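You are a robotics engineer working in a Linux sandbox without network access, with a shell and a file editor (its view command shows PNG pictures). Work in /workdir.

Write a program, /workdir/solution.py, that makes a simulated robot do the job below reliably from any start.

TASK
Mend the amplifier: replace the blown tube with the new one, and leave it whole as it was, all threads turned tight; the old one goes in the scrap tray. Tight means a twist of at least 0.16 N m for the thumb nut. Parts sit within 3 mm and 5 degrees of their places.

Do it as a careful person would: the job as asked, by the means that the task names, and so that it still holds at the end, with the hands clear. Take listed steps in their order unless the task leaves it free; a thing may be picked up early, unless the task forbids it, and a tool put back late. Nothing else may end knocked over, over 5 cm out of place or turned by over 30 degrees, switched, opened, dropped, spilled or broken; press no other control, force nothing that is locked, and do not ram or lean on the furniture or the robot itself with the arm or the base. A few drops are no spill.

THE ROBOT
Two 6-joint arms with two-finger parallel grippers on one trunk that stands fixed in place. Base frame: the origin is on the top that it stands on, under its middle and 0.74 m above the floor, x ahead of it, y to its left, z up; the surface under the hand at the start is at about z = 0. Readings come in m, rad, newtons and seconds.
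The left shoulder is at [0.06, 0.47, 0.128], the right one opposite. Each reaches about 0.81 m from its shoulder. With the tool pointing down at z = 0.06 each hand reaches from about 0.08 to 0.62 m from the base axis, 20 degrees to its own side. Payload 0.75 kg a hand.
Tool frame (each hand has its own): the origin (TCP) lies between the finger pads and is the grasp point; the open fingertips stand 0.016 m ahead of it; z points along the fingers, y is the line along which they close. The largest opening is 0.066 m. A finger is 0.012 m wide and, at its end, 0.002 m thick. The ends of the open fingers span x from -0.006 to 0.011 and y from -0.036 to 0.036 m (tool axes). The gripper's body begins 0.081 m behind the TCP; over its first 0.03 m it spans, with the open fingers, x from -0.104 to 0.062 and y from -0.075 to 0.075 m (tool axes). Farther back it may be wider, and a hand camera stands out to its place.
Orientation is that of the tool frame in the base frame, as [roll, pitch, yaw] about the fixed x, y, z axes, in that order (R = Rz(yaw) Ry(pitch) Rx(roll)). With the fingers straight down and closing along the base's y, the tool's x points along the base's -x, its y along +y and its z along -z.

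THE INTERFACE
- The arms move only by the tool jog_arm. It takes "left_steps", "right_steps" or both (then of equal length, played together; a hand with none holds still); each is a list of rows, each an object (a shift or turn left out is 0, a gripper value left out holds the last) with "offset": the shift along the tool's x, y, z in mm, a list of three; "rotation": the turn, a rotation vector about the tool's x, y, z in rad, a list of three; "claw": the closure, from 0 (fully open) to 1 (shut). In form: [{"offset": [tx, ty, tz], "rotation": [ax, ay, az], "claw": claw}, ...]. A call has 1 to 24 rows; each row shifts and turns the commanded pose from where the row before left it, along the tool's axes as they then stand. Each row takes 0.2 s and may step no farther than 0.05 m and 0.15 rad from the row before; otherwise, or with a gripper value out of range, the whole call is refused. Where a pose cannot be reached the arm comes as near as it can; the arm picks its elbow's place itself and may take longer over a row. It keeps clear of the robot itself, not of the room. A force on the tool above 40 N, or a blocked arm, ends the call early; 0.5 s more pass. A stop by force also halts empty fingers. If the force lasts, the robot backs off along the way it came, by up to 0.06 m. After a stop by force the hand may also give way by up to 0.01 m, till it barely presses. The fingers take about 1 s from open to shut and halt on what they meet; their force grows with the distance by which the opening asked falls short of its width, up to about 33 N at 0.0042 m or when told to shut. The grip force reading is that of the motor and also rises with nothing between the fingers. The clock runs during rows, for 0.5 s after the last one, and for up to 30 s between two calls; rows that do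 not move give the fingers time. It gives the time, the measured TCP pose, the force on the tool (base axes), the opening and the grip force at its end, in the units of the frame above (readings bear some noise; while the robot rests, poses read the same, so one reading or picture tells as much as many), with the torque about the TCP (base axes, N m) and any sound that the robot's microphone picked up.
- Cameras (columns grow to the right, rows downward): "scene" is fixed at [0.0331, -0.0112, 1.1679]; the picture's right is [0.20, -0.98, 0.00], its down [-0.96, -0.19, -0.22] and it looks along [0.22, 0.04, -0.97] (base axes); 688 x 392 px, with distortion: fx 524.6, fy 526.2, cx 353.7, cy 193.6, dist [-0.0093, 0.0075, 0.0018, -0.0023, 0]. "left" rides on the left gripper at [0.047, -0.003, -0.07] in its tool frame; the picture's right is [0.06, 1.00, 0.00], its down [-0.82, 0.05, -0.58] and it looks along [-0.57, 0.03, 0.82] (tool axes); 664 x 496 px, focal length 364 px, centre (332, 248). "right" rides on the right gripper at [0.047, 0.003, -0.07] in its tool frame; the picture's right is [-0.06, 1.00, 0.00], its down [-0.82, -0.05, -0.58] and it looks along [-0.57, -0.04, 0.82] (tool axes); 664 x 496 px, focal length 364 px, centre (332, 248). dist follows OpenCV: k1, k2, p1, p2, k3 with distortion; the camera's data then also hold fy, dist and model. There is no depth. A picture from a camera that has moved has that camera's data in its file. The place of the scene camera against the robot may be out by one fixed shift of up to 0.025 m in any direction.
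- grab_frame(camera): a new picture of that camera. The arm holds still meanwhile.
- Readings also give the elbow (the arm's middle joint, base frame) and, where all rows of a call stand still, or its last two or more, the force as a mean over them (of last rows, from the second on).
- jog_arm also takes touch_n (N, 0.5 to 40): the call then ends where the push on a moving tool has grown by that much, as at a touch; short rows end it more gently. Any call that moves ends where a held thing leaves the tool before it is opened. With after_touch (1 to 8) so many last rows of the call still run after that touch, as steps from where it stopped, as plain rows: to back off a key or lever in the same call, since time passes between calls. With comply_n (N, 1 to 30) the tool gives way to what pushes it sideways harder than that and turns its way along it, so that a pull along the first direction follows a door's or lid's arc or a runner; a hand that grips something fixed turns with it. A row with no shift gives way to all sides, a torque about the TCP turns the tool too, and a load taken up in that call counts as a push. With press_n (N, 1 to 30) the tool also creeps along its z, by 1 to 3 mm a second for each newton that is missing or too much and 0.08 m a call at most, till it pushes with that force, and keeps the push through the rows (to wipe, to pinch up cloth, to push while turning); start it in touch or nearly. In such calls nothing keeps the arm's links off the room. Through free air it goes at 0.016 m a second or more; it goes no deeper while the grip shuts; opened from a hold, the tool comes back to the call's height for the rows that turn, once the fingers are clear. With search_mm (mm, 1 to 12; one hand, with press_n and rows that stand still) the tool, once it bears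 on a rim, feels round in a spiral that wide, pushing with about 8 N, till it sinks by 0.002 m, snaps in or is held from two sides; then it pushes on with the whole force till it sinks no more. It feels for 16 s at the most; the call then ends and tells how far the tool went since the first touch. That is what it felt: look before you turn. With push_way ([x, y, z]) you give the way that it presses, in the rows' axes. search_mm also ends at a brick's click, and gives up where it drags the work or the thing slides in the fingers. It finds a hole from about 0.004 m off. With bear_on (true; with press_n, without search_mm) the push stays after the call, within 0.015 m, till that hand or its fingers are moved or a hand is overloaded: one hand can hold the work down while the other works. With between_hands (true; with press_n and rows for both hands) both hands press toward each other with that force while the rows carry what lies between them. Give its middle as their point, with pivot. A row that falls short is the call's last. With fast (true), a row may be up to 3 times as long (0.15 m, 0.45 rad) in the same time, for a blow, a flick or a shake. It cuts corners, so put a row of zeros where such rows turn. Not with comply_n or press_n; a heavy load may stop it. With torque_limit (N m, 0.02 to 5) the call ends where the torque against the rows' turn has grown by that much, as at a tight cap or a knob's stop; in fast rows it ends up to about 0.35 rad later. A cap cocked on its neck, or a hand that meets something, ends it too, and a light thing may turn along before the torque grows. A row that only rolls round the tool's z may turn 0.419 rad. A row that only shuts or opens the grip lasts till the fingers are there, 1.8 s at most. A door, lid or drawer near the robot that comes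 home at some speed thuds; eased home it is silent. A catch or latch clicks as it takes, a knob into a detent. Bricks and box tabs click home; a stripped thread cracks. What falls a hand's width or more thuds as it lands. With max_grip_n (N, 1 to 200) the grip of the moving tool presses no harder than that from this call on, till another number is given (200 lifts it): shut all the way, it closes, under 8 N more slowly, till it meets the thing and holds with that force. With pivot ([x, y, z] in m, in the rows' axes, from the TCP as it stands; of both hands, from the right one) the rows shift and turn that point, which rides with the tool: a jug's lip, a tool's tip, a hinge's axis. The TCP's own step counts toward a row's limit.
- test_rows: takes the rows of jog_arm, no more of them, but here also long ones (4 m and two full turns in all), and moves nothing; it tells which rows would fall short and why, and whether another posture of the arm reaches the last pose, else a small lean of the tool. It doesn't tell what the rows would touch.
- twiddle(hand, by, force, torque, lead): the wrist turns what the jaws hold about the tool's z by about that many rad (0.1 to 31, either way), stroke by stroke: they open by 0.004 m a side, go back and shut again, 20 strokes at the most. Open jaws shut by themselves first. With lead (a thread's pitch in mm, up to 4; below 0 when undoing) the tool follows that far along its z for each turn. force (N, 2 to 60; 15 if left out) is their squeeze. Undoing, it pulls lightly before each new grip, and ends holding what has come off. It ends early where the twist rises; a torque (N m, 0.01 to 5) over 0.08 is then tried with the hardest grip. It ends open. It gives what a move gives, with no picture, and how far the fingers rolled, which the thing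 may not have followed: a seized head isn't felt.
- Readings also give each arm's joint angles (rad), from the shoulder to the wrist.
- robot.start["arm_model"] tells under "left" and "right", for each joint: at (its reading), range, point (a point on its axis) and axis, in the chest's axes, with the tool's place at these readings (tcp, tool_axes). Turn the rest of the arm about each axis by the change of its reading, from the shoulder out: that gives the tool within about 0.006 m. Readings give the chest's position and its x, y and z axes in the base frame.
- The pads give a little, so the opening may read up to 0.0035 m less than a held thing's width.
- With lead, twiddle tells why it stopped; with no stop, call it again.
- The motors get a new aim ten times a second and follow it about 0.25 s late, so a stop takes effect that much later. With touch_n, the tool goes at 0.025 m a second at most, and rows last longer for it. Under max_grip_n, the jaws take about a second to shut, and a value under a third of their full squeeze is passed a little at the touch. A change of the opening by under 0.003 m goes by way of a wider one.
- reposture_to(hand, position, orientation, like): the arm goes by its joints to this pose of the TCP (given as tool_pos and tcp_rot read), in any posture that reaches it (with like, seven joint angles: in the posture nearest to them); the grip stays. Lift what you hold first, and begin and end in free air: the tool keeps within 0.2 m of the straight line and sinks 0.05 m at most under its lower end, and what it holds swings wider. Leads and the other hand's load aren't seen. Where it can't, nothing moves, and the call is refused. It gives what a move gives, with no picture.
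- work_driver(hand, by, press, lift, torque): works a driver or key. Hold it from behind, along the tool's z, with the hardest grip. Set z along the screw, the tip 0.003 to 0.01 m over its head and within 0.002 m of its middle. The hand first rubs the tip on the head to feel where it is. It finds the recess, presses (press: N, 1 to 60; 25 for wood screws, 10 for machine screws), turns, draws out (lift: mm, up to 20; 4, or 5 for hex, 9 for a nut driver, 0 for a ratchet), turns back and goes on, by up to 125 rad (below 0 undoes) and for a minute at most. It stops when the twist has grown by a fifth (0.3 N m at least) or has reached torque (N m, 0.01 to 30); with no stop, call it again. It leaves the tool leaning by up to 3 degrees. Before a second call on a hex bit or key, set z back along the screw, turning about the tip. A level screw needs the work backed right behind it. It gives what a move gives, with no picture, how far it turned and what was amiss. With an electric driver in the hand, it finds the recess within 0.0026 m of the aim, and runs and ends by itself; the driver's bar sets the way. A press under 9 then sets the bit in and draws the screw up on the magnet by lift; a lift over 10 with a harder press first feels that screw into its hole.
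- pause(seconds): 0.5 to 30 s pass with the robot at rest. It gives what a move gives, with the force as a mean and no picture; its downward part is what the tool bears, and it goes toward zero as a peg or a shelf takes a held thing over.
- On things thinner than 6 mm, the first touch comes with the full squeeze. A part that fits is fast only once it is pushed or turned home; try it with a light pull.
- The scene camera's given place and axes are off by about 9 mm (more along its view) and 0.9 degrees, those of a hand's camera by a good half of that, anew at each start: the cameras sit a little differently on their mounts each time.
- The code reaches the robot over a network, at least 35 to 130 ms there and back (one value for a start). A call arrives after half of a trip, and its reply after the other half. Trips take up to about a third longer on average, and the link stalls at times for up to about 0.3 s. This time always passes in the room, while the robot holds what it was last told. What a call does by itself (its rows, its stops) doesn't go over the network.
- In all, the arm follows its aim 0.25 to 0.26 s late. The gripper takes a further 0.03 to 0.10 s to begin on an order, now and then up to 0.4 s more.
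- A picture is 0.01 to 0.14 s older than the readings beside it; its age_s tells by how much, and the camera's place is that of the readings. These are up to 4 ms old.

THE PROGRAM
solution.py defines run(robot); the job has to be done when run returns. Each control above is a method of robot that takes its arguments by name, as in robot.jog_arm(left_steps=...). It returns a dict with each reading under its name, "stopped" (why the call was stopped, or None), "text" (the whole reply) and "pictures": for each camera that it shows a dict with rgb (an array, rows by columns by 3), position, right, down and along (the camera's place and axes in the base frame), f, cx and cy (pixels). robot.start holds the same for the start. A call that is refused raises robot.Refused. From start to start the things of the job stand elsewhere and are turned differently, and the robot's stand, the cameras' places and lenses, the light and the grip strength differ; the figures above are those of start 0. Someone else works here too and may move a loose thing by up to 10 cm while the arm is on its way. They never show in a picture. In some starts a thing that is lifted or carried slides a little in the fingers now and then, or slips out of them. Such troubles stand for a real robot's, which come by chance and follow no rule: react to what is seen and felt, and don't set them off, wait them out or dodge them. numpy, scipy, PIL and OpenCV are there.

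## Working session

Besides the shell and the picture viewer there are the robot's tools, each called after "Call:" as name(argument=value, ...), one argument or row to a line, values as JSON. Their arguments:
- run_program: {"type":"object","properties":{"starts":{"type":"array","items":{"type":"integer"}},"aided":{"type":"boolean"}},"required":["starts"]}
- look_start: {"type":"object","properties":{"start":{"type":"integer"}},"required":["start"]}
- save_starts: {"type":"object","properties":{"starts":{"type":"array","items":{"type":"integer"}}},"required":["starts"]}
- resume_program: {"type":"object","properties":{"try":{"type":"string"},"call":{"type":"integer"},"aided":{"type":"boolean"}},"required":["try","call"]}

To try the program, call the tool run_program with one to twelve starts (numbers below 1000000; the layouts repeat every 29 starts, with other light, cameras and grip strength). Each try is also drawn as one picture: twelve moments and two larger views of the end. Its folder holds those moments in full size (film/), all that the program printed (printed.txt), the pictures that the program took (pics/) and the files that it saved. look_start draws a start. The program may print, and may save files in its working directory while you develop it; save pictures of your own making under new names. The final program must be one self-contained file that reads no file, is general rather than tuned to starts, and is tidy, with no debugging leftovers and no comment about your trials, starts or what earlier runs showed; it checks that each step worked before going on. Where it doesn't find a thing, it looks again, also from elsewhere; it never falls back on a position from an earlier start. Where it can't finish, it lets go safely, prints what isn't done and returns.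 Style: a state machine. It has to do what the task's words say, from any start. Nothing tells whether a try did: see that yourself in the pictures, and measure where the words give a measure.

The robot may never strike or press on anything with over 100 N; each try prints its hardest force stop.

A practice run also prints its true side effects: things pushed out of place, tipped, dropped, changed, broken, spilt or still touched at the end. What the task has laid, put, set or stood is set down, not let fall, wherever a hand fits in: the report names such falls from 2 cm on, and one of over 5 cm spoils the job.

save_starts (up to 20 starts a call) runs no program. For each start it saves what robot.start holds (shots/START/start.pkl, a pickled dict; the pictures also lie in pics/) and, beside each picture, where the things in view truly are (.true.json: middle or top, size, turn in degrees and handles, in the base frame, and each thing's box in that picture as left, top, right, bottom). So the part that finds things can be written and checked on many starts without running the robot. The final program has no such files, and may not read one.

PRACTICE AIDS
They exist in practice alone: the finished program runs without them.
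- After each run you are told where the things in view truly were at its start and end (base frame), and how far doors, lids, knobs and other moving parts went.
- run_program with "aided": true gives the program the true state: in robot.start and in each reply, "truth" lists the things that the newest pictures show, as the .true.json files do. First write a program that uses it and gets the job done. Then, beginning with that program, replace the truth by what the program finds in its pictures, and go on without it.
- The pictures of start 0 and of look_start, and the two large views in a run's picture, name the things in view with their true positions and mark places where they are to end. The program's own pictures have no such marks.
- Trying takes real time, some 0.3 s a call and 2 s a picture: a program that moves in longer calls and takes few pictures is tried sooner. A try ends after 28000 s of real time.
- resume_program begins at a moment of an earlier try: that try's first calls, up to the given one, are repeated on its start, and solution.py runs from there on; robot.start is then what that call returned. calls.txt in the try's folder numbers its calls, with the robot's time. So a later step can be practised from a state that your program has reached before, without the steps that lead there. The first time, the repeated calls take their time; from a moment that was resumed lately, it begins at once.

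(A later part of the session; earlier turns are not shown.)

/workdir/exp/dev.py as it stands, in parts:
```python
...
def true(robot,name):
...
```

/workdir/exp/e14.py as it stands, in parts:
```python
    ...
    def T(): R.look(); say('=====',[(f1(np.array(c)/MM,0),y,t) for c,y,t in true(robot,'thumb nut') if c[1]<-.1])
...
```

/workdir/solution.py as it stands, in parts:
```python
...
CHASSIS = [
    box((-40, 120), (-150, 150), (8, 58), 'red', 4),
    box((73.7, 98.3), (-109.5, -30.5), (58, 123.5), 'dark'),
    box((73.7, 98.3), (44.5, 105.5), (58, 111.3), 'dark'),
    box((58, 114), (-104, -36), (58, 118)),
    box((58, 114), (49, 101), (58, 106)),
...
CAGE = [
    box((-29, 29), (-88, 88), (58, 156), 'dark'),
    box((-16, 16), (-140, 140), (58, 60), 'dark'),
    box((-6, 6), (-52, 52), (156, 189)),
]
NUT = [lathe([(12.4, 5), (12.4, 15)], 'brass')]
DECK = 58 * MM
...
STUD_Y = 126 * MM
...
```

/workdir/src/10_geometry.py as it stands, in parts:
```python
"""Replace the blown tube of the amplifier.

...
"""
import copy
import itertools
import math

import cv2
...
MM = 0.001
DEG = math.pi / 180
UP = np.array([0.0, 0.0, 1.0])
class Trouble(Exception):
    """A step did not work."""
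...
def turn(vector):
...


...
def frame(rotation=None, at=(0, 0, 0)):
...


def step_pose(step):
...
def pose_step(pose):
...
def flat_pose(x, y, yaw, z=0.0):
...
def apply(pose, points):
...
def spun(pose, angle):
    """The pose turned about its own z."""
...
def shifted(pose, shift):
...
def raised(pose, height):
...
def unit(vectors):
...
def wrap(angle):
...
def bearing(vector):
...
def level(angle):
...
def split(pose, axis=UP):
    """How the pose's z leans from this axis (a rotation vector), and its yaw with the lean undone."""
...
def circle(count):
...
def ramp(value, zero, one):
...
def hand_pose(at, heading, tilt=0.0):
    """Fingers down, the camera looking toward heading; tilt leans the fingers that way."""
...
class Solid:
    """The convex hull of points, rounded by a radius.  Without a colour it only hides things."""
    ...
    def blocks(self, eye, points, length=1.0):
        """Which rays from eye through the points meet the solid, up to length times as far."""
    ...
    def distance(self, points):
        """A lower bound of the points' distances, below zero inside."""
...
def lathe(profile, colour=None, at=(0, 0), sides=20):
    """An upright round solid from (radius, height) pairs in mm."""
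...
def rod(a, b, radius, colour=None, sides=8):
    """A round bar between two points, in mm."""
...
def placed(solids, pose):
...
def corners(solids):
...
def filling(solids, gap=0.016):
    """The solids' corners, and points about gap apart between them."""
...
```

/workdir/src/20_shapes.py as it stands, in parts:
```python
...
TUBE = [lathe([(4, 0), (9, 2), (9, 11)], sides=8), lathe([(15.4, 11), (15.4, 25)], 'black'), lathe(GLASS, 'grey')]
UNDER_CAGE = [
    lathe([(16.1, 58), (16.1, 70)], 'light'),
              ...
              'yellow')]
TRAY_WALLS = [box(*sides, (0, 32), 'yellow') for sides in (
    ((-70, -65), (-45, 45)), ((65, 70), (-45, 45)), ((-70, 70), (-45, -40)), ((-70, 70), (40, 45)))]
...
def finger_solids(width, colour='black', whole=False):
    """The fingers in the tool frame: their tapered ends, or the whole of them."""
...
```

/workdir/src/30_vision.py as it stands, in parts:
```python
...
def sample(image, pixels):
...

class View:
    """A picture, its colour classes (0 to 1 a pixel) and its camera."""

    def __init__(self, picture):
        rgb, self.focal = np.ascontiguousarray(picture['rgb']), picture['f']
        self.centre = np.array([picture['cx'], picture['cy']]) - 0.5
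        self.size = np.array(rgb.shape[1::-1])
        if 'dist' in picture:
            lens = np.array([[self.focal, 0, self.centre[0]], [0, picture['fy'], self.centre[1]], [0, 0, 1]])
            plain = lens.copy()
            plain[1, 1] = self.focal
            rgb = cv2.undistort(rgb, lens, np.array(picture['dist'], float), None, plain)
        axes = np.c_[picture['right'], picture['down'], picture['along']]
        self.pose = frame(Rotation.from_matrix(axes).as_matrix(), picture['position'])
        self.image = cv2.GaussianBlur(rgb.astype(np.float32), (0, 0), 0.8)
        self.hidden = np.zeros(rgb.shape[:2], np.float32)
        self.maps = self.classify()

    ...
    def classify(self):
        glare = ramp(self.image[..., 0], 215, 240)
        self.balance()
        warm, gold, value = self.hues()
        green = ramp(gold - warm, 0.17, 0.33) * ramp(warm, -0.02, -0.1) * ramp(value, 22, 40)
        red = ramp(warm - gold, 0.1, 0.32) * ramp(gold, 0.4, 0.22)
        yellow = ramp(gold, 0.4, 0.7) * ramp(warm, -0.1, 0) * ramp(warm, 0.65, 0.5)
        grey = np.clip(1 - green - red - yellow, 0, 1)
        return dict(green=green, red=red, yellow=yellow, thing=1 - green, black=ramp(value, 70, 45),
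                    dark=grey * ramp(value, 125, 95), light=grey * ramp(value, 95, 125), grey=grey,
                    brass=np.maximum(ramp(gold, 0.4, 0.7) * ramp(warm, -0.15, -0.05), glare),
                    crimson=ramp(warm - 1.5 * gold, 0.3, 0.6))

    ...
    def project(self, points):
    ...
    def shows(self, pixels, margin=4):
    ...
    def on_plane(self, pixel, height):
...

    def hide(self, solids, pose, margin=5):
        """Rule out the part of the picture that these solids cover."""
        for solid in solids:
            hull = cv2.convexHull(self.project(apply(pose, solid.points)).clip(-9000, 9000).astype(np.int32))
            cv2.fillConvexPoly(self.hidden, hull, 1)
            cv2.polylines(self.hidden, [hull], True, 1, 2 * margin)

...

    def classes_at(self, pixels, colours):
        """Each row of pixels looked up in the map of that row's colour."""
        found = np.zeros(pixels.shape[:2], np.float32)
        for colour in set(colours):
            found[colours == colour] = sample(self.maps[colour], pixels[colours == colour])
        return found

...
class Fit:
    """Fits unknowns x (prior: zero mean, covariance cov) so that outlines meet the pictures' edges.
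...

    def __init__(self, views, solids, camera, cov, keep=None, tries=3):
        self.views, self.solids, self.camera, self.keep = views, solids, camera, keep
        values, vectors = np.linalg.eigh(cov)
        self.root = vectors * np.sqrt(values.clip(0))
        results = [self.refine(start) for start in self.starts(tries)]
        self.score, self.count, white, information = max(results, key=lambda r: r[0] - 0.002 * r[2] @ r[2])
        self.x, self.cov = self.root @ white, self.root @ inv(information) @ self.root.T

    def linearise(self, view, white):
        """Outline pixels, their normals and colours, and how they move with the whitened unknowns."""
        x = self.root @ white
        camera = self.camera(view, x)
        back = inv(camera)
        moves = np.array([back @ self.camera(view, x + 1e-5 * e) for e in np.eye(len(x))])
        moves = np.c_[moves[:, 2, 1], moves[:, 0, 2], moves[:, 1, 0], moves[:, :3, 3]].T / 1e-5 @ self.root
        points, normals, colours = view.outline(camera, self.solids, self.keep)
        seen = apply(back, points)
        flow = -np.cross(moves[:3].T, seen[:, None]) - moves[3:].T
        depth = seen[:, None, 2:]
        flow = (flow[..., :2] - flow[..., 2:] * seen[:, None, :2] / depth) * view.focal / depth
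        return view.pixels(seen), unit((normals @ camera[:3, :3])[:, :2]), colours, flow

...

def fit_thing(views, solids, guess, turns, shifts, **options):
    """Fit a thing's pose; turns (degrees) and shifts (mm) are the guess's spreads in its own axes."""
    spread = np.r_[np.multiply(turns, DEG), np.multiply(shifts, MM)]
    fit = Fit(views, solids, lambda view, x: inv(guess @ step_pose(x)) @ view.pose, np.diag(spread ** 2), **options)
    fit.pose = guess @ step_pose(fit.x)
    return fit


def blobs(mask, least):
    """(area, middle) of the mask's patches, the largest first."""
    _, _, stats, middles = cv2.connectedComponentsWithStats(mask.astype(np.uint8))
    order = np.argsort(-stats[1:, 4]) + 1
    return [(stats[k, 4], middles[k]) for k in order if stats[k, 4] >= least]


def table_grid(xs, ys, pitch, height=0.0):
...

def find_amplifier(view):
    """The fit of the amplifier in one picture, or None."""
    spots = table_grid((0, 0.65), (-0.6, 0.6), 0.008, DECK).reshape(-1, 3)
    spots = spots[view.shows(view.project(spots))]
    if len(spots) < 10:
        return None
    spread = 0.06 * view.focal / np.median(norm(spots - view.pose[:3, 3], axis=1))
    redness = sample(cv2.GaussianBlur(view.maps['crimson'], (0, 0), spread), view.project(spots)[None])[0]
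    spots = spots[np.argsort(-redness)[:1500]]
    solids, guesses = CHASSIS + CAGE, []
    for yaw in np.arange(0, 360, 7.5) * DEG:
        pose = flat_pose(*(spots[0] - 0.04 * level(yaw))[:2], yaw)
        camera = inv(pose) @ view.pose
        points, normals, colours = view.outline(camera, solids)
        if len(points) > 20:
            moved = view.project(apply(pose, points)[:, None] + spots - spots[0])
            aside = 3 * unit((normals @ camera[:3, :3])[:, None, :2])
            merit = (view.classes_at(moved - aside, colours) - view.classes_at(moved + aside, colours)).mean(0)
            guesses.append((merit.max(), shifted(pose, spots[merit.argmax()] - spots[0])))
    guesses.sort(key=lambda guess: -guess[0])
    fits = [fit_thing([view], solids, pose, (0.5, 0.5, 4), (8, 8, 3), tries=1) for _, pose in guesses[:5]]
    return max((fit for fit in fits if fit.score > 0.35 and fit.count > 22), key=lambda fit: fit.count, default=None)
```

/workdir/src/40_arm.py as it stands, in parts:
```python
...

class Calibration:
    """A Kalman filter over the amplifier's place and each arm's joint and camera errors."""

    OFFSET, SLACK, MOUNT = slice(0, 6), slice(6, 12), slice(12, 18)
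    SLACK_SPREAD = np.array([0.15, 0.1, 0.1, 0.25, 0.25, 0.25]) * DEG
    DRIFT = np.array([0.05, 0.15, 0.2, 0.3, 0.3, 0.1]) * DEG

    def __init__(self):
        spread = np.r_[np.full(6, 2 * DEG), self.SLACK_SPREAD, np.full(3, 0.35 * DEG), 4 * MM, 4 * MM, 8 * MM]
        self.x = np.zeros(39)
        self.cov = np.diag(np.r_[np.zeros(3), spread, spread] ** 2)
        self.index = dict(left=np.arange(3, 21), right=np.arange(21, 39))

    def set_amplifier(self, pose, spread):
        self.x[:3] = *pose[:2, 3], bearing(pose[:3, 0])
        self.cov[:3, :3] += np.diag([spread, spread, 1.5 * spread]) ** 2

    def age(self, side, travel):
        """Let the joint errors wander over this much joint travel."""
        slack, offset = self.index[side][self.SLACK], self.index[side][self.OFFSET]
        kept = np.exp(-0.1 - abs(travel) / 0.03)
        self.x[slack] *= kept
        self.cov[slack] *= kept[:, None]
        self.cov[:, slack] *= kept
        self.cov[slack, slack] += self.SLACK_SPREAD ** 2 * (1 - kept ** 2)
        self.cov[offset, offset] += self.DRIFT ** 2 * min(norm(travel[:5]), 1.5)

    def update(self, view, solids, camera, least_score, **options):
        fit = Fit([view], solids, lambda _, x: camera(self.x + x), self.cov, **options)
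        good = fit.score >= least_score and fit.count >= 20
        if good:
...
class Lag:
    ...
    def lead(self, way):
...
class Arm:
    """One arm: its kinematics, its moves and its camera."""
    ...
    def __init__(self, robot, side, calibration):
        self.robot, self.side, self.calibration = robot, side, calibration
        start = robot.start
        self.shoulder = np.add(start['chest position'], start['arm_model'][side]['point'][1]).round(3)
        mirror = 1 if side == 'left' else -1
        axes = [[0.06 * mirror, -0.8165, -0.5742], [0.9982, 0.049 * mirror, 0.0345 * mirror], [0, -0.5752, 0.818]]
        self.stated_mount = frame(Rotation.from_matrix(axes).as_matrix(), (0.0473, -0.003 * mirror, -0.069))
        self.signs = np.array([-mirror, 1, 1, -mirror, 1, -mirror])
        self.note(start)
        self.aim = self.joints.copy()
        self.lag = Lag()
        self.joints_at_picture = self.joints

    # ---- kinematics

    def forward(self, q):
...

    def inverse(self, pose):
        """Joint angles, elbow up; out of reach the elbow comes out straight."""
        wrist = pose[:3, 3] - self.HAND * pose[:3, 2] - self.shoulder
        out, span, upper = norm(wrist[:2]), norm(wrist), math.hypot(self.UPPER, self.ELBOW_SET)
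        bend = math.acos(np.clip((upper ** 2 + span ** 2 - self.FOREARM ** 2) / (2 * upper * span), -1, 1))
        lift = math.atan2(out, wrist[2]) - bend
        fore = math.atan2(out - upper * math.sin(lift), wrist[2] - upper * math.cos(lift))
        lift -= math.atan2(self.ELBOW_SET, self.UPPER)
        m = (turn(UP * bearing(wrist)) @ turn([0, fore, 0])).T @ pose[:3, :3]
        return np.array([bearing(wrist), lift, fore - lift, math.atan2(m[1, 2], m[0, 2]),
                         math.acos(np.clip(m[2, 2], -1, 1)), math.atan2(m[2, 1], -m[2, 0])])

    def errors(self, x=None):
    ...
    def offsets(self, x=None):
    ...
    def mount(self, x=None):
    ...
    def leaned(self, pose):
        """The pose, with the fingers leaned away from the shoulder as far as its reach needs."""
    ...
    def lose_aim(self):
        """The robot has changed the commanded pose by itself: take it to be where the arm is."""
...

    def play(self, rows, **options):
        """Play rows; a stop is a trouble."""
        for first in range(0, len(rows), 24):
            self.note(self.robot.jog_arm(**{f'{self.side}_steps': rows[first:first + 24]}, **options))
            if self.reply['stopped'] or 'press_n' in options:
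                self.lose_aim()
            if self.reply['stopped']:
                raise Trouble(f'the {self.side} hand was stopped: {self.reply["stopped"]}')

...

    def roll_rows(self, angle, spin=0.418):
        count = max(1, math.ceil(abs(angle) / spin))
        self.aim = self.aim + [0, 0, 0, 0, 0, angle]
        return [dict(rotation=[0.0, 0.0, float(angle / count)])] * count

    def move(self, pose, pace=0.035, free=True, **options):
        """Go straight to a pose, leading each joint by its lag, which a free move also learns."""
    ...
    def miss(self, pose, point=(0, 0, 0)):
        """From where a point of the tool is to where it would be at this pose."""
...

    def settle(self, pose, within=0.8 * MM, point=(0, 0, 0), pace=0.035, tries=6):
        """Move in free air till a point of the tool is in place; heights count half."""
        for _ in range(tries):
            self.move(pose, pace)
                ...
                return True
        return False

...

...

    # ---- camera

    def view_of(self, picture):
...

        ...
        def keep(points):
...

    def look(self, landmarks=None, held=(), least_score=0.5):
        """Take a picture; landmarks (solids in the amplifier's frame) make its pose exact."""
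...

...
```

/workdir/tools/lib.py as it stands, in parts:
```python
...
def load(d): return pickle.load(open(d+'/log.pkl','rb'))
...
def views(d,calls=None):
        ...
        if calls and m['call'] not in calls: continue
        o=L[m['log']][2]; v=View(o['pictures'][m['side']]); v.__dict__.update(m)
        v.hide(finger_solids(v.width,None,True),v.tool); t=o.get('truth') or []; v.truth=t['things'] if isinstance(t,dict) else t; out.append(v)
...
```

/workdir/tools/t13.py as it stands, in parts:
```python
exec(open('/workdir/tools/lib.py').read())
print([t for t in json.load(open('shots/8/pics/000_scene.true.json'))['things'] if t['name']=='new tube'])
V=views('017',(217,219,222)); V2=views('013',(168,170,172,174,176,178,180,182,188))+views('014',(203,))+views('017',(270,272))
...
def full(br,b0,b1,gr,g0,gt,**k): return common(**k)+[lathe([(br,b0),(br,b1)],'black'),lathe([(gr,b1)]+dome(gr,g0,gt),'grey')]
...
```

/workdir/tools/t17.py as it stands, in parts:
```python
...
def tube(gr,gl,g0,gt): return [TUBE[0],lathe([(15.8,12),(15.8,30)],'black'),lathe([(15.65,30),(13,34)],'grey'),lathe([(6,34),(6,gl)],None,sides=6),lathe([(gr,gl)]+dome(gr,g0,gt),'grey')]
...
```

```bash
cd /workdir && python3 - <<'E'
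def sub(p,pairs):
    s=open(p).read()
    for a,b in pairs:
        assert a in s,(p,a)
        s=s.replace(a,b)
    open(p,'w').write(s)
def cut(p,a,b,new):
    s=open(p).read(); i=s.index(a); j=s.index(b,i) if b else len(s); open(p,'w').write(s[:i]+new+s[j:])
open('tools/ed.py','w').write('''def sub(p,*pairs):
    p='/workdir/src/'+[f for f in __import__('os').listdir('/workdir/src') if f.startswith(p)][0] if '/' not in p else p
    s=open(p).read()
    for a,b in zip(pairs[::2],pairs[1::2]):
        assert a in s,(p,a)
        s=s.replace(a,b)
    open(p,'w').write(s)
def cut(p,a,b,new):
    p='/workdir/src/'+[f for f in __import__('os').listdir('/workdir/src') if f.startswith(p)][0] if '/' not in p else p
    s=open(p).read(); i=s.index(a); j=s.index(b,i) if b else len(s); open(p,'w').write(s[:i]+new+s[j:])
''')
exec(open('tools/ed.py').read())
sub('10','import copy\nimport itertools\nimport math\n','import collections\nimport copy\nimport functools\nimport itertools\nimport math\n')
cut('20','GLASS = ','UNDER_CAGE','''TUBE_BODY = [
    lathe([(4, 0), (9, 2), (9, 12)], sides=8),
    lathe([(15.8, 12), (15.8, 30)], 'black'),
    lathe([(15.65, 30), (13, 34)], 'grey'),
    lathe([(6, 34), (6, 68)], sides=6),
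]
BALL = np.array([(1, 68), (1, 70), (0.94, 76), (0.78, 81.2), (0.53, 85.2), (0.22, 87.5)])
OLD_TUBE = TUBE_BODY + [lathe(BALL * (14.45, 1), 'grey')]
NEW_TUBE = TUBE_BODY + [lathe(BALL * (13.7, 1), 'grey')]
''')
cut('20','NUT = ','TRAY_WALLS','''NUT = [
    lathe([(12.4, 6), (12.4, 15)], 'brass'),
    lathe([(6, 0), (6, 6)], 'brass', sides=10),
    lathe([(3.15, 15), (3.15, 15.05)], 'black', sides=12),
]
TRAY = [Solid(corners([lathe([(12.6, z), (12.6, z + 0.1)], None, (x * a, y * b), 12)
                       for x, y, z in ((50, 29, 0), (57.5, 32, 31.5)) for a in (1, -1) for b in (1, -1)]), 'yellow')]
''')
cut('30','    def hide(self','    def classes_at','''    def cover(self, solids, margin):
        """The part of the picture that these solids cover."""
        mask, back = np.zeros_like(self.hidden), inv(self.pose)
        for solid in solids:
            seen = apply(back, solid.points)
            if seen[:, 2].min() > 0:
                paint_hull(mask, self.pixels(seen), margin)
        return mask

    def outline(self, camera, solids, others=(), keep=None):
        """Visible outline points, normals and colours; camera is the pose in the solids' frame."""
        eye = camera[:3, 3]
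        gaps = [np.clip(0.25 * s.size / norm(s.middle - eye), 2 / self.focal, 6 / self.focal) for s in solids]
        parts = [(*s.outline(eye, gaps[k]), k) for k, s in enumerate(solids) if s.colour]
        points, normals = (np.vstack([part[i] for part in parts]) for i in (0, 1))
        owner = np.concatenate([np.full(len(part[0]), part[2]) for part in parts])
        colours = np.array([s.colour or '' for s in solids])[owner]
        seen = apply(inv(camera), points)
        good = (seen[:, 2] > 0.01) & self.shows(self.pixels(seen))
        if keep:
            good &= keep(points)
        aside = normals * seen[:, 2:] * 3 / self.focal
        near, rays = eye + (points - eye) * 0.985, unit(points - eye)
        for k, solid in enumerate([*solids, *others]):
            way = solid.middle - eye
            i = np.flatnonzero(good & (owner != k) & (way @ way - (rays @ way) ** 2 < (solid.size + 0.008) ** 2))
            if len(i):
                alike = (colours[i] == solid.colour) | (solid.colour is None)
                good[i] = ~(solid.blocks(eye, near[i] - aside[i]) | solid.blocks(eye, near[i] + aside[i])
                            | alike & solid.blocks(eye, points[i] + aside[i], 9))
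        return points[good], normals[good], colours[good]

    def merits(self, solids, pose, shifts, others=()):
        """How well the colours end at the solids' outline for each shift, summed; and its length."""
        camera = inv(pose) @ self.pose
        points, normals, colours = self.outline(camera, solids, placed(others, inv(pose)))
        if not len(points):
            return np.zeros(len(shifts)), 0
        moved = self.project(apply(pose, points)[:, None] + shifts)
        aside = 2.5 * unit((normals @ camera[:3, :3])[:, None, :2])
        return (self.classes_at(moved - aside, colours) - self.classes_at(moved + aside, colours)).sum(0), len(points)

''')
sub('30','''class View:''','''def paint_hull(mask, pixels, margin):
    hull = cv2.convexHull(pixels.clip(-9000, 9000).round().astype(np.int32))
    cv2.fillConvexPoly(mask, hull, 1)
    cv2.polylines(mask, [hull], True, 1, max(1, 2 * margin))


class View:''','np.zeros(rgb.shape[:2], np.float32)','np.zeros(rgb.shape[:2], np.uint8)',
'thing=1 - green, black=ramp(value, 70, 45),','black=ramp(value, 70, 45),',
'''cov, keep=None, tries=3):
        self.views, self.solids, self.camera, self.keep = views, solids, camera, keep''','''cov, others=(), keep=None, tries=3):
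        self.views, self.solids, self.camera, self.others, self.keep = views, solids, camera, others, keep''',
'view.outline(camera, self.solids, self.keep)','view.outline(camera, self.solids, self.others, self.keep)')
cut('30','def fit_thing','def blobs','''def fit_thing(views, solids, guess, turns, shifts, others=(), axes=None, tries=3):
    """Fit a pose.  turns (degrees) and shifts (mm) are the guess's spreads, upright or in these axes."""
    axes = frame(None, guess[:3, 3]) if axes is None else axes
    rest, spread = inv(axes) @ guess, np.r_[np.multiply(turns, DEG), np.multiply(shifts, MM)]
    fit = Fit(views, solids, lambda view, x: inv(axes @ step_pose(x) @ rest) @ view.pose, np.diag(spread ** 2),
              placed(others, inv(guess)), tries=tries)
    fit.pose = axes @ step_pose(fit.x) @ rest
    fit.merit = merits(views, solids, fit.pose, np.zeros((1, 3)), others)[0]
    return fit


def merits(views, solids, pose, shifts, others=()):
    sums, lengths = zip(*(view.merits(solids, pose, shifts, others) for view in views))
    return sum(sums) / (sum(lengths) + 8)


''')
cut('30','    solids, guesses = CHASSIS + CAGE','    guesses.sort','''    guesses = []
    for yaw in circle(48):
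        pose = flat_pose(*(spots[0] - 0.04 * level(yaw))[:2], yaw)
        merit = merits([view], solids, pose, spots - spots[0])
        guesses.append((merit.max(), shifted(pose, spots[merit.argmax()] - spots[0])))
''')
sub('30','def find_amplifier(view):','def find_amplifier(view, solids):')

# ---- arm
cut('40','class Calibration','    def age','''class Calibration:
    """A Kalman filter over the amplifier's place, the arms' joint errors and the cameras' errors."""

    OFFSET, SLACK, MOUNT = slice(0, 6), slice(6, 12), slice(12, 18)
    SLACK_SPREAD = np.array([0.15, 0.1, 0.1, 0.25, 0.25, 0.25]) * DEG
    DRIFT = np.array([0.05, 0.15, 0.2, 0.3, 0.3, 0.1]) * DEG

    def __init__(self):
        arm = np.r_[np.full(6, 2 * DEG), self.SLACK_SPREAD, np.full(3, 0.35 * DEG), 4 * MM, 4 * MM, 8 * MM]
        scene = np.r_[np.full(3, 0.7 * DEG), 8 * MM, 8 * MM, 16 * MM]
        self.x = np.zeros(45)
        self.cov = np.diag(np.r_[np.zeros(3), arm, arm, scene] ** 2)
        self.index = dict(left=np.arange(3, 21), right=np.arange(21, 39), scene=np.arange(39, 45))

    @property
    def amplifier(self):
        return flat_pose(*self.x[:3])

    def set_amplifier(self, pose, spread):
        self.x[:3] = *pose[:2, 3], bearing(pose[:3, 0])
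        self.cov[:3, :3] += np.diag([spread, spread, 3 * spread]) ** 2

''')
sub('40','''        self.joints_at_picture = self.joints

    # ---- kin''','''        self.joints_at_picture = self.joints
        self.held = None

    # ---- kin''',
'''    def inverse(self, pose):''','''    def links(self, q):
        """Where the shoulder, the elbow and the wrist are."""
        elbow = self.shoulder + turn(UP * q[0]) @ turn([0, q[1], 0]) @ [self.ELBOW_SET, 0, self.UPPER]
        return np.array([self.shoulder, elbow, apply(self.forward(q), (0, 0, -self.HAND))])

    def solids(self):
        """The whole arm as it stands."""
        shoulder, elbow, wrist = self.links(self.joints + self.offsets()) / MM
        return (placed(GRIPPER + finger_solids(self.width, None, whole=True), self.pose)
                + [lathe([(110, 0), (50, 150)], None, shoulder[:2], 8), rod(shoulder, elbow, 55), rod(elbow, wrist, 40)])

    def inverse(self, pose):''')
cut('40','    def play(self','    def roll_rows','''    def play(self, rows, may_stop=False, **options):
        """Play rows.  A stop is a trouble unless it is awaited, and so is an emptied hand."""
        for first in range(0, len(rows), 24):
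            self.note(self.robot.jog_arm(**{f'{self.side}_steps': rows[first:first + 24]}, **options))
            if self.reply['stopped'] or 'press_n' in options:
                self.lose_aim()
            if self.held and self.width < 0.4 * self.held.WIDTH:
                thing = self.held
                thing.hand_to(None)
                thing.sure = False
                raise Trouble(f'the {thing.name} left the fingers')
            if self.reply['stopped'] and not may_stop:
                raise Trouble(f'the {self.side} hand was stopped: {self.reply["stopped"]}')

    def between(self, first, last, pace, spin=0.14):
        """Poses on the straight way between two sets of joint angles; the wrist rolls as it must."""
        ends = []
        for q in (first, last):
            pose = self.forward(q)
            lean, heading = split(pose, -UP)
            ends.append(np.r_[pose[:3, 3], lean, q[0] - q[5] + wrap(heading - q[0] + q[5])])
        change = ends[1] - ends[0]
        count = max(1, math.ceil(norm(change[:3]) / pace), math.ceil((norm(change[3:6]) + abs(change[6])) / spin))
        return [frame(turn(s[3:6]), s[:3]) @ hand_pose((0, 0, 0), s[6]) for s in np.linspace(*ends, count + 1)]

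    def rows_to(self, aim, pace=0.035):
        way, self.aim = self.between(self.aim, aim, pace), aim
        steps = [pose_step(inv(a) @ b) for a, b in zip(way, way[1:])]
        return [dict(offset=(s[3:] / MM).tolist(), rotation=s[:3].tolist()) for s in steps]

''')
cut('40','    def settle(self','    # ---- camera','''    def settle(self, pose, within=0.8 * MM, point=(0, 0, 0), tries=4):
        """Move slowly in free air till a point of the tool is in place; heights count half."""
        for _ in range(tries):
            self.move(pose, 0.012)
            if norm(self.miss(pose, point) * [1, 1, 0.5]) < within:
                break

    def relax(self):
        """Stop pushing on whatever the hand touches."""
        self.play(self.rows_to(self.joints + self.lag.lead(0)))

    def lower(self, pose, depth):
        """Go down from a pose in small steps till something bears the hand."""
        for down in np.arange(2.5 * MM, depth, 2.5 * MM):
            before, goal = self.pose[2, 3], raised(pose, -down)
            self.move(goal, 4 * MM, free=False)
            if self.miss(goal)[2] < -2 * MM and before - self.pose[2, 3] < 1.5 * MM and self.force[2] > 3:
                break
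        self.relax()

    def rise(self, height, pace=0.015):
        self.move(self.leaned(raised(self.pose, height)), pace)

    def opening(self, width):
        return dict(claw=float(np.clip(1 - width / self.WIDEST, 0, 1)))

    def open(self, width=WIDEST):
        if self.held:
            self.held.hand_to(None)
        self.play([self.opening(width)])

    def grip(self):
        self.play([dict(claw=1.0), {}], max_grip_n=HARD)

    def stroke(self, back, angle, squeeze, **options):
        """Open a little, roll back, shut on the nut and roll it by an angle."""
        rows = [self.opening(Nut.OPENING)] + self.roll_rows(back) + [{}, dict(claw=1.0)] + self.roll_rows(angle)
        self.play(rows, max_grip_n=squeeze, **options)

''')
cut('40','    def look(self',None,'')
s=open('src/40_arm.py').read().rstrip('\n')+'\n\n\n'; open('src/40_arm.py','w').write(s)
sub('40',"arms\n\nclass Calibration","arms\n\nLIGHT, FIRM, HARD = 10, 20, 200     # grip limits in N\n\n\nclass Calibration")
E
cat > src/50_things.py <<'E'
# ---------------------------------------------------------------- loose things

def tipped(angles, count):
    return [turn(level(way) * angle * DEG) for angle in angles for way in circle(count)]


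def tilt_of(grasp):
    return math.atan2(-grasp[2, 0], -grasp[2, 2])


def heading_of(grasp):
    return wrap(bearing(grasp[:3, 1]) - math.pi / 2)


class Thing:
    """A loose thing.  Its pose is kept in the frame of the hand that holds it, else of the amplifier."""

    COLOUR, LEAST_SCORE = 'grey', 0.5
    RESTS = [np.eye(3)]

    def __init__(self, name, solids, arm, seat=None, seated=True):
        self.name, self.solids, self.arm, self.seat = name, solids, arm, seat
        self.points = filling(solids)
        self.middle = (self.points.min(0) + self.points.max(0)) / 2
        self.local, self.sure = (seat, True) if seated else (None, False)
        self.holder = None

    @property
    def parent(self):
        return self.holder.pose if self.holder else self.arm.calibration.amplifier

    @property
    def pose(self):
        return self.parent @ self.local

    @pose.setter
    def pose(self, pose):
        self.local = inv(self.parent) @ pose

    @property
    def centre(self):
        return apply(self.pose, self.middle)

    @property
    def upright(self):
        return self.pose[2, 2] > math.cos(10 * DEG)

    def hand_to(self, arm):
        pose = self.pose
        if self.holder:
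            self.holder.held = None
        self.holder, self.pose = arm, pose
        if arm:
            arm.held = self

    def offset(self, goal):
        """How far the foot is beside, and how far above, a pose in the amplifier's frame."""
        foot = self.points[self.points[:, 2] < 1 * MM]
        gaps = apply(self.pose, foot) - apply(self.arm.calibration.amplifier @ goal, foot)
        return norm(gaps.mean(0)[:2]), gaps[:, 2].max()

    def near_seat(self, beside, above):
        return self.sure and self.upright and all(np.less(self.offset(self.seat), (beside, above)))

    def obstacle(self):
        return placed(self.solids, self.pose)

    def seat_for(self, grasp):
        """Its place in the amplifier if it can be fitted with this grasp, else None."""
        return self.seat

    def study(self, views, moved):
        """Read from the pictures what its outline does not tell."""

    @staticmethod
    def headings(pose, count):
        """Headings, in a round thing's frame, at which the fingers close level."""
        steepest = bearing(pose[2]) if abs(pose[2, 2]) < math.cos(5 * DEG) else 0.0
        return [h for h in steepest + circle(count) if abs(pose[2, :3] @ level(h + math.pi / 2)) < 0.1]


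class Nut(Thing):
    COLOUR, LEAST_SCORE, WIDTH, OPENING, ROOM, ENTRY = 'brass', 0.55, 23 * MM, 34 * MM, 10 * MM, 16 * MM
    RESTS = [np.eye(3)] + tipped((90,), 12) + tipped((180,), 1)
    turns, tight = THREAD_TURNS, True

    @property
    def seated(self):
        return self.near_seat(3.5 * MM, 9 * MM)

    @staticmethod
    def grasp(heading, tilt):
        return hand_pose((0, 0, 11.5 * MM), heading, tilt * DEG) @ frame(None, (0, 0, -11 * MM))

    def grasps(self, pose):
        return [(abs(tilt - 15) / 20, self.grasp(heading, tilt))
                for heading in self.headings(pose, 24) for tilt in (15, 22, 0, 35, 50)]

    def seat_for(self, grasp):
        return spun(self.seat, -heading_of(grasp)) if 6 * DEG < tilt_of(grasp) < 30 * DEG else None


class Tube(Thing):
    LEAST_SCORE, WIDTH, OPENING, ROOM, ENTRY = 0.42, 28 * MM, 46 * MM, 35 * MM, 16 * MM
    RESTS = [np.eye(3)] + tipped((30,), 12) + tipped((90,), 24)
    marked = True

    @property
    def seated(self):
        return self.near_seat(3.5 * MM, 4 * MM)

    def grasps(self, pose):
        """Grasps on the glass; the best one is along it, with the camera on the stripe's side."""
        found = []
        for heading in self.headings(pose, 24):
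            found.append((1.5 * abs(wrap(heading)), hand_pose((0, 0, 66 * MM), heading) @ frame(None, (-2 * MM, 0, 0))))
            found += [(5 + abs(tilt) / 40 + 0.5 * (tilt < 0),
                       hand_pose((0, 0, 58 * MM), heading, tilt * DEG) @ frame(None, (-3 * MM, 0, -7 * MM)))
                      for tilt in (15, 30, 45, 60, -15, -30, -45, -55)]
        return found

    def seat_for(self, grasp):
        suits = self.marked and abs(tilt_of(grasp)) < 12 * DEG and abs(heading_of(grasp)) < 50 * DEG
        return self.seat if suits else None

    def study(self, views, moved):
        """Turn the pose about its axis so that the red stripe is where the pictures show it."""
        self.marked &= not moved
        angles = circle(180)
        normals = -np.array([level(a) for a in angles])
        points = normals[:, None] * 15.8 * MM + UP * np.array([18, 21, 24])[:, None] * MM
        for view in views:
            eye = apply(inv(self.pose), view.pose[:3, 3])
            pixels = view.project(apply(self.pose, points))
            sight = eye - points[:, 1]
            facing = ((unit(sight[:, :2]) * normals[:, :2]).sum(1) > 0.3) & ((unit(sight) * normals).sum(1) > 0.08)
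            r, g, _ = np.moveaxis(sample(view.image, pixels).mean(1) + 10, 1, 0)
            red = np.log(r / g)
            ridge = (red - np.maximum(np.roll(red, 7), np.roll(red, -7))) * (facing & view.shows(pixels).all(1))
            if ridge.max() > 0.18 and norm(eye) < 0.35:
                weights = (ridge - ridge.max() / 2).clip(0) * (abs(wrap(angles - angles[ridge.argmax()])) < 0.2)
                self.pose, self.marked = spun(self.pose, bearing(-weights @ normals)), True


class Cage(Thing):
    COLOUR, WIDTH, OPENING, ROOM, ENTRY = 'dark', 6.3 * MM, 36 * MM, 45 * MM, 16 * MM
    RESTS = [turn(UP * yaw / 2) for yaw in circle(18)]

    @property
    def seated(self):
        return self.near_seat(3.5 * MM, 3.5 * MM)

    def offset(self, goal):
        holes = np.array([(0, STUD_Y, 0), (0, -STUD_Y, 0)])
        gaps = apply(self.pose, holes) - apply(self.arm.calibration.amplifier @ goal, holes)
        return norm(gaps[:, :2], axis=1).max(), gaps[:, 2].max()

    def grasps(self, pose):
        return [(0, hand_pose((0, 0, 124 * MM), math.pi / 2))]


class Tray(Thing):
    COLOUR = 'yellow'
    RESTS = Cage.RESTS

    def obstacle(self):
        return placed(TRAY_WALLS, self.pose)

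    def holds(self, thing):
        return thing.sure and not thing.holder and all(abs(apply(inv(self.pose), thing.centre)) < (0.055, 0.035, 0.052))


E
cat > src/60_bench.py <<'E'
# ---------------------------------------------------------------- the bench

class TableMap:
    """Where the table was seen bare, and where the leaflets stand."""

    PITCH = 2.5 * MM

    def __init__(self):
        self.grid = table_grid((-0.15, 0.7), (-0.7, 0.7), self.PITCH)
        self.bare, self.ever_bare, self.paper = np.zeros((3, *self.grid.shape[:2]), bool)

    def cells(self, points):
        return (points[..., :2] - self.grid[0, 0, :2]) / self.PITCH

    def read(self, layer, points):
        row, column = np.moveaxis(self.cells(points).round().clip(0, np.subtract(layer.shape, 1)).astype(int), -1, 0)
        return layer[row, column]

    def cover(self, solids, eye=100 * UP, margin=0):
        """The cells that these solids hide from an eye."""
        mask = np.zeros(self.bare.shape, np.uint8)
        for solid in solids:
            shadow = eye + (solid.points - eye) * eye[2] / np.maximum(eye[2] - solid.points[:, 2:], 0.02)
            paint_hull(mask, self.cells(shadow)[:, ::-1], margin + round(solid.radius / self.PITCH))
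        return mask > 0

    def room(self, free):
        """Each cell's distance from the nearest one that is not free."""
        return cv2.distanceTransform(free.astype(np.uint8), cv2.DIST_L2, 5) * self.PITCH

    def note(self, view, solids):
        eye, pixels = view.pose[:3, 3], view.project(self.grid)
        seen = view.shows(pixels) & (norm(self.grid - eye, axis=-1) < 3 * eye[2])
        green = seen & (sample(view.maps['green'], pixels) > 0.5)
        seen &= ~self.cover(solids, eye, 3)
        self.bare = green | self.bare & ~seen
        self.ever_bare |= green
        self.paper |= seen & (sample(view.maps['light'], pixels) > 0.5)

    def leaflet_room(self):
        paper = (self.paper & ~self.ever_bare).astype(np.float32)
        return self.room(cv2.GaussianBlur(paper, (0, 0), 0.02 / self.PITCH) < 0.55)


@functools.lru_cache
def hand_points(millimetres):
    return filling(finger_solids(millimetres * MM, whole=True), 0.01), filling(GRIPPER, 0.022)


class Bench:
    """What is known of the things on the table, and the looks that keep it true."""

    def __init__(self, robot):
        self.robot, self.calibration, self.table = robot, Calibration(), TableMap()
        self.arms = self.left, self.right = [Arm(robot, side, self.calibration) for side in ('left', 'right')]
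        self.nuts = [Nut(f'{arm.side} thumb nut', NUT, arm, NUT_SEATS[arm.side]) for arm in self.arms]
        self.cage = Cage('cage', CAGE, self.right, CAGE_SEAT)
        self.old = Tube('blown tube', OLD_TUBE, self.right, TUBE_SEAT)
        self.new = Tube('new tube', NEW_TUBE, self.right, TUBE_SEAT, seated=False)
        self.tray = Tray('scrap tray', TRAY, self.left, seated=False)
        self.things = [*self.nuts, self.cage, self.old, self.new, self.tray]

    @property
    def amplifier(self):
        return self.calibration.amplifier

    def other(self, arm):
        return self.left if arm is self.right else self.right

    # ---- solids

    def fitted(self):
        """The loose things that now count as parts of the amplifier."""
        return [thing for thing in (*self.nuts, self.cage)
                if thing.seated and not thing.holder and (thing is self.cage or thing.tight)]

    def landmarks(self, without=None):
        """The amplifier as it now is, in its own frame."""
        parts = [solid for thing in self.fitted() if thing is not without for solid in placed(thing.solids, thing.local)]
        studs = [solid for nut in self.nuts if not nut.seated for solid in placed(STUD, nut.seat)]
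        return CHASSIS + ([] if self.cage.near_seat(0.02, 0.03) else UNDER_CAGE) + studs + parts

    def loose(self, without=None):
        left_out = [without, *self.fitted()]
        if self.cage.near_seat(0.02, 0.03):
            left_out += [tube for tube in (self.old, self.new) if tube.seated]
        return [solid for thing in self.things if thing not in left_out and thing.local is not None
                for solid in thing.obstacle()]

    def solids(self, without=None):
        return placed(self.landmarks(without), self.amplifier) + TRUNK + self.loose(without)

    def floor(self, point):
        return DECK * (CHASSIS[0].distance(apply(inv(self.amplifier), point * [1, 1, 0] + UP * DECK / 2)) < 0)

    # ---- looks

    def align(self, view, camera):
        """Correct the calibration by the amplifier's outline; camera(x) is the camera's pose."""
        others = placed(TRUNK + self.loose(), inv(self.amplifier))
        view.exact = self.calibration.update(
            view, self.landmarks(), lambda x: inv(flat_pose(*x[:3])) @ camera(x), 0.5, others=others)
        view.pose = camera(self.calibration.x)

    def look(self, arm):
        view = arm.view_of(self.robot.grab_frame(camera=arm.side)['pictures'][arm.side])
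        view.hidden = (view.cover(placed(finger_solids(arm.width, whole=True), arm.pose), 4)
                       | view.cover(self.other(arm).solids(), 4))
        self.align(view, lambda x: arm.forward(arm.joints + arm.offsets(x)) @ arm.mount(x))
        self.table.note(view, self.solids() + self.other(arm).solids())
        return view

    def overview(self, first=False):
        """A picture of the scene camera.  The amplifier is sought anew if it is not where it was."""
        view = View(self.robot.grab_frame(camera='scene')['pictures']['scene'])
        stated, arms = view.pose, self.left.solids() + self.right.solids()

        def camera(x):
            return stated @ step_pose(x[self.calibration.index['scene']])

        view.pose = camera(self.calibration.x)
        view.hidden, view.exact = view.cover(arms, 5), False
        if first:
            self.calibration.update(view, TRUNK, camera, 0.55)
            view.pose = camera(self.calibration.x)
        else:
            self.align(view, camera)
        fit = None if view.exact else find_amplifier(view, self.landmarks())
        if fit:
            self.calibration.set_amplifier(fit.pose, 0.012)
            self.align(view, camera)
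        if view.exact and not first:
            self.table.note(view, self.solids() + arms)
        return view

    def guesses(self, thing, views, others):
        """Poses in which the thing would explain patches of its colour, the likeliest first."""
        warm = ('brass', 'yellow')
        alike = [s for s in others if s.colour != 'red' and (s.colour in warm) == (thing.COLOUR in warm)]
        size = norm(thing.points - thing.middle, axis=1).max()
        shifts = table_grid((-0.5, 0.51), (-0.5, 0.51), 1 / 16).reshape(-1, 3) * size
        found = []
        for view in views:
            mask = (view.maps[thing.COLOUR] > 0.5) & (view.hidden + view.cover(alike, 2) == 0)
            mask = cv2.morphologyEx(mask.astype(np.uint8), cv2.MORPH_OPEN, np.ones((3, 3)))
            for (area, pixel), floor in itertools.product(blobs(mask, 12)[:30], (0, DECK)):
                at = view.on_plane(pixel, floor + thing.middle[2])
                share = area * (norm(at - view.pose[:3, 3]) / size / view.focal) ** 2
                if not (0.15 < share < 4 and -0.15 < at[0] < 0.62 and abs(at[1]) < 0.62):
                    continue
                near = [s for s in others if s.distance(at) < size + 0.1]
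                for rest in thing.RESTS:
                    height = floor + (rest @ thing.middle)[2] - (thing.points @ rest[2]).min()
                    centre = view.on_plane(pixel, height)
                    borne = self.floor(centre + shifts) == floor
                    if borne.any():
                        pose = frame(rest, centre - rest @ thing.middle)
                        merit = merits(views, thing.solids, pose, shifts[borne], near)
                        found.append((merit.max() + 0.05 * (rest[2, 2] > 0.99), shifted(pose, shifts[borne][merit.argmax()])))
        return [pose for merit, pose in sorted(found, key=lambda guess: -guess[0])[:6] if merit > 0.2]

    def locate(self, thing, views, anywhere=True):
        """Find a thing at rest near where it was, else anywhere in the pictures."""
        others = self.solids(thing)

        def best(guesses):
            fits = []
            for guess in guesses:
                standing = guess[2, 2] > math.cos(10 * DEG)
                if standing:
                    guess = flat_pose(*guess[:2, 3], split(guess)[1], guess[2, 3])
                fit = fit_thing(views, thing.solids, guess, (1, 1, 4) if standing else (6, 6, 8), (4, 4, 2), others)
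                if fit.score > thing.LEAST_SCORE and fit.merit > 0.2 and fit.count >= 12:
                    fits.append((fit.score + fit.merit + 0.1 * standing, fit))
            return max(fits, key=lambda entry: entry[0], default=(0, None))[1]

        near = best([] if thing.local is None else [thing.pose])
        fit = near or anywhere and best(self.guesses(thing, views, others))
        if fit:
            thing.pose = fit.pose
            thing.study(views, moved=not near)
        return bool(fit)

    def gauge(self, thing, views):
        """Measure how a held thing sits in the fingers."""
        for wide in (1, 2.5):
            fit = fit_thing(views, thing.solids, thing.pose, np.multiply((2, 4, 2), wide),
                            np.multiply((2.5, 0.7, 2.5), wide), self.solids(thing), thing.holder.pose)
            if fit.score > thing.LEAST_SCORE and fit.count >= 12:
                thing.pose = fit.pose
                thing.study(views[:1], moved=False)
                return True
        return False

    # ---- room

    def clearance(self, arm, without=None, width=None, load=None, alone=False):
        """A function that tells, for a pose of the hand, how far the arm stays from all else."""
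        solids = self.solids(without) + ([] if alone else self.other(arm).solids())
        fingers, body = hand_points(round((width or arm.width) / MM))
        tips = np.vstack([fingers, apply(load.local, load.points)]) if load else fingers
        allowance = np.r_[np.full(len(tips), 6 * MM), np.zeros(len(body)), np.full(6, -0.04)]
        ground = np.r_[np.zeros(len(tips)), np.full(len(body) + 6, 0.02)]
        leaflets = self.table.leaflet_room()

        def room(pose):
            points = np.vstack([apply(pose, tips), apply(pose, body), np.linspace(*arm.links(arm.inverse(pose))[1:], 6)])
            least = np.minimum(points[:, 2] - ground, np.maximum(self.table.read(leaflets, points), points[:, 2] - 0.27))
            for solid in solids:
                near = ((points - solid.middle) ** 2).sum(1) < (solid.size + 0.07) ** 2
                least[near] = np.minimum(least[near], solid.distance(points[near]))
            return (least + allowance).min()
        return room

    def spots(self, thing):
        """Poses in which a held thing can stand free on the table or the deck, the handiest first."""
        table, (body, *rest) = self.table, self.solids(thing)
        deck = table.room(table.cover([body])) > 4 * MM
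        room = table.room((table.bare & ~table.cover([body], margin=1) | deck) & ~table.cover(rest))
        stride, yaws = (6, circle(12)) if thing is self.cage else (2, [0.0])
        cells = table.grid[::stride, ::stride][room[::stride, ::stride] > 0.015]
        cells[:, 2] = self.floor(cells)
        reaches = [norm(cells[:, :2] - arm.shoulder[:2], axis=1) for arm in (thing.arm, thing.holder)]
        effort = (norm(cells - thing.pose[:3, 3], axis=1) + 0.5 * reaches[0] * (thing is self.cage)
                  + 3 * sum(abs(reach - reach.clip(0.22, 0.53)) for reach in reaches) * (thing not in self.nuts))
        costs = []
        for yaw in yaws:
            least = table.read(room, cells[:, None] + apply(flat_pose(0, 0, yaw), thing.points)).min(1)
            costs.append(np.where(least > 7 * MM, effort + 0.05 * abs(yaw) - 0.25 * ramp(least, 0, thing.ROOM), np.inf))
        costs = np.array(costs)
        for _ in range(50):
            if not np.isfinite(costs).any():
                return
            k, i = np.unravel_index(costs.argmin(), costs.shape)
            yield flat_pose(*cells[i, :2], yaws[k], cells[i, 2])
            costs[k, norm(cells - cells[i], axis=1) < 0.015] = np.inf


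E
cat > tools/t19.py <<'E'
exec(open('/workdir/tools/lib.py').read())
import time
class F(Fake):
    def grab_frame(s,camera): return s.start
_ft=fit_thing; LAST=[]
def fit_thing(*a,**k):
    f=_ft(*a,**k); LAST.append(f); return f
for s in map(int,sys.argv[1:]) if sys.argv[1:] else range(29):
    d=pickle.load(open(f'shots/{s}/start.pkl','rb')); T={t['name']:t for t in json.load(open(f'shots/{s}/pics/000_scene.true.json'))['things']}
    b=Bench(F(d)); t=time.time(); v=b.overview(True)
    o=[s,int(v.exact),((b.amplifier[:2,3]-T['tube cage']['centre'][:2])/MM).round()]
    for th,c in ((b.tray,np.add(T['scrap tray inside']['top'],(0,0,.012))),(b.new,T['new tube']['centre'])):
        LAST.clear()
        if b.locate(th,[v]):
            f=min(LAST,key=lambda f:norm(f.pose[:3,3]-th.pose[:3,3])); w=[g for g in LAST if norm(apply(g.pose,th.middle)-c)>.04]
            o+=[((th.centre-c)/MM).round(),'tilt%.0f %.2f/%.2f'%(norm(split(th.pose)[0])/DEG,f.score,f.merit),'wrong%.2f/%.2f'%max((g.score,g.merit) for g in w) if w else '']
        else: o+=['NONE']
    print(*o,'%.0fs'%(time.time()-t))
E
python3 tools/t19.py
```

```text
0 1 [-21. -15.] [-20. -18.  -0.] tilt0 1.00/0.83 wrong0.27/0.29 [ 246. -476.   -2.] tilt31 1.00/0.67 wrong1.00/0.67 3s
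1 1 [ -0. -24.] [ -2. -26.  -1.] tilt0 0.68/0.78  [  0. -24.   1.] tilt0 0.84/0.68 wrong0.64/0.43 2s
2 1 [-2. -9.] [ -1. -11.  -0.] tilt0 0.83/0.64  [ 2. -6.  1.] tilt0 0.92/0.52 wrong0.88/0.43 2s
3 1 [2. 4.] [-1.  3. -0.] tilt0 0.89/0.82  [3. 3. 1.] tilt0 0.68/0.65 wrong0.62/0.57 2s
4 1 [ 0. -0.] NONE [-11.  42.  24.] tilt32 0.97/0.63 wrong0.97/0.63 1s
5 1 [1. 2.] [-0.  2. -1.] tilt0 0.76/0.78  [-1.  3.  1.] tilt0 0.71/0.66 wrong0.67/0.20 2s
6 1 [ 2. -1.] [ 5. -1. -1.] tilt0 0.65/0.59  [ 14.  -8. -30.] tilt94 0.74/0.66  2s
7 1 [-2. -1.] [ 1. -2. -0.] tilt0 1.00/0.81  [ 4. -0.  1.] tilt0 0.91/0.71 wrong0.85/0.59 3s
8 1 [ 7. -9.] [  7. -11.  -1.] tilt0 0.94/0.81  [188. 149.   2.] tilt30 0.55/0.59 wrong0.57/0.43 2s
9 1 [-0. -4.] [-1. -4. -1.] tilt0 0.78/0.66  [-40. -97. -30.] tilt93 0.78/0.39 wrong0.81/0.30 2s
10 1 [-0. -2.] [ 2. -4. -1.] tilt0 0.79/0.73  [-8.  8. -3.] tilt31 0.75/0.64 wrong0.83/0.46 2s
11 1 [1. 6.] [-6. 10. -1.] tilt0 0.92/0.68  [ 38. -60. -28.] tilt91 0.92/0.76 wrong0.92/0.76 2s
12 1 [ 1. -1.] [ 1. -2. -1.] tilt0 0.74/0.75  [ 1. -1.  1.] tilt0 0.88/0.68 wrong0.55/0.34 2s
13 1 [-2. -0.] [ 1. -1. -1.] tilt0 0.80/0.68  [113. 422. -24.] tilt87 0.55/0.48 wrong0.70/0.59 2s
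14 1 [-0. -1.] [ 0. -2. -1.] tilt0 0.88/0.83  [ 1. -2.  1.] tilt0 0.82/0.69  2s
15 1 [15. -0.] [13.  0. -1.] tilt0 0.89/0.75 wrong0.40/0.32 [12. -1.  1.] tilt0 0.77/0.70 wrong0.88/0.53 2s
16 1 [-0. -2.] [ 1. -4. -1.] tilt0 0.72/0.77  [ 2. -1.  1.] tilt0 0.80/0.68 wrong0.60/0.36 2s
17 1 [ 3. -4.] [ 2. -3. -0.] tilt0 0.60/0.56  [-17. -88. -25.] tilt88 0.48/0.31 wrong0.50/0.27 2s
18 1 [-5.  4.] [-6.  4. -1.] tilt0 0.96/0.76  [-18. -16.  26.] tilt26 0.77/0.58 wrong0.75/0.51 2s
19 1 [0. 0.] [ 1.  0. -0.] tilt0 1.00/0.82  [1. 1. 1.] tilt0 0.83/0.72 wrong0.92/0.57 2s
20 1 [14.  4.] [11.  6. -0.] tilt0 1.00/0.82 wrong0.42/0.35 [12.  2.  1.] tilt0 0.85/0.75 wrong0.74/0.66 2s
21 1 [10.  9.] [ 8. 11. -0.] tilt0 1.00/0.82  [3. 8. 1.] tilt0 0.88/0.72 wrong0.42/0.55 2s
22 1 [2. 1.] [-2.  2. -1.] tilt0 0.81/0.73  [-3.  1.  0.] tilt0 0.79/0.59  2s
23 1 [ 3. -5.] [-6. -2. -1.] tilt0 0.87/0.65  [-4.  7.  2.] tilt0 0.89/0.65  2s
24 1 [-0. -0.] [-2. -1. -1.] tilt0 0.71/0.67  [-14.  11.  -2.] tilt30 0.69/0.72  2s
25 1 [ 2. -2.] [ 1. -4. -0.] tilt0 0.88/0.83  [ 1. -2.  1.] tilt0 0.88/0.68 wrong0.87/0.59 2s
26 1 [-1.  0.] [-1.  0. -0.] tilt0 0.90/0.83  [-128. -110.   -3.] tilt32 0.64/0.41 wrong0.64/0.41 2s
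27 1 [ -6. -10.] [ -6. -11.  -1.] tilt0 0.83/0.78 wrong0.43/0.37 [ -6. -11.  -1.] tilt91 0.96/0.80 wrong0.76/0.77 2s
28 1 [-0.  0.] [ 4.  0. -1.] tilt0 0.88/0.75  [309. -32.  -2.] tilt28 0.58/0.51 wrong0.60/0.42 1s
```

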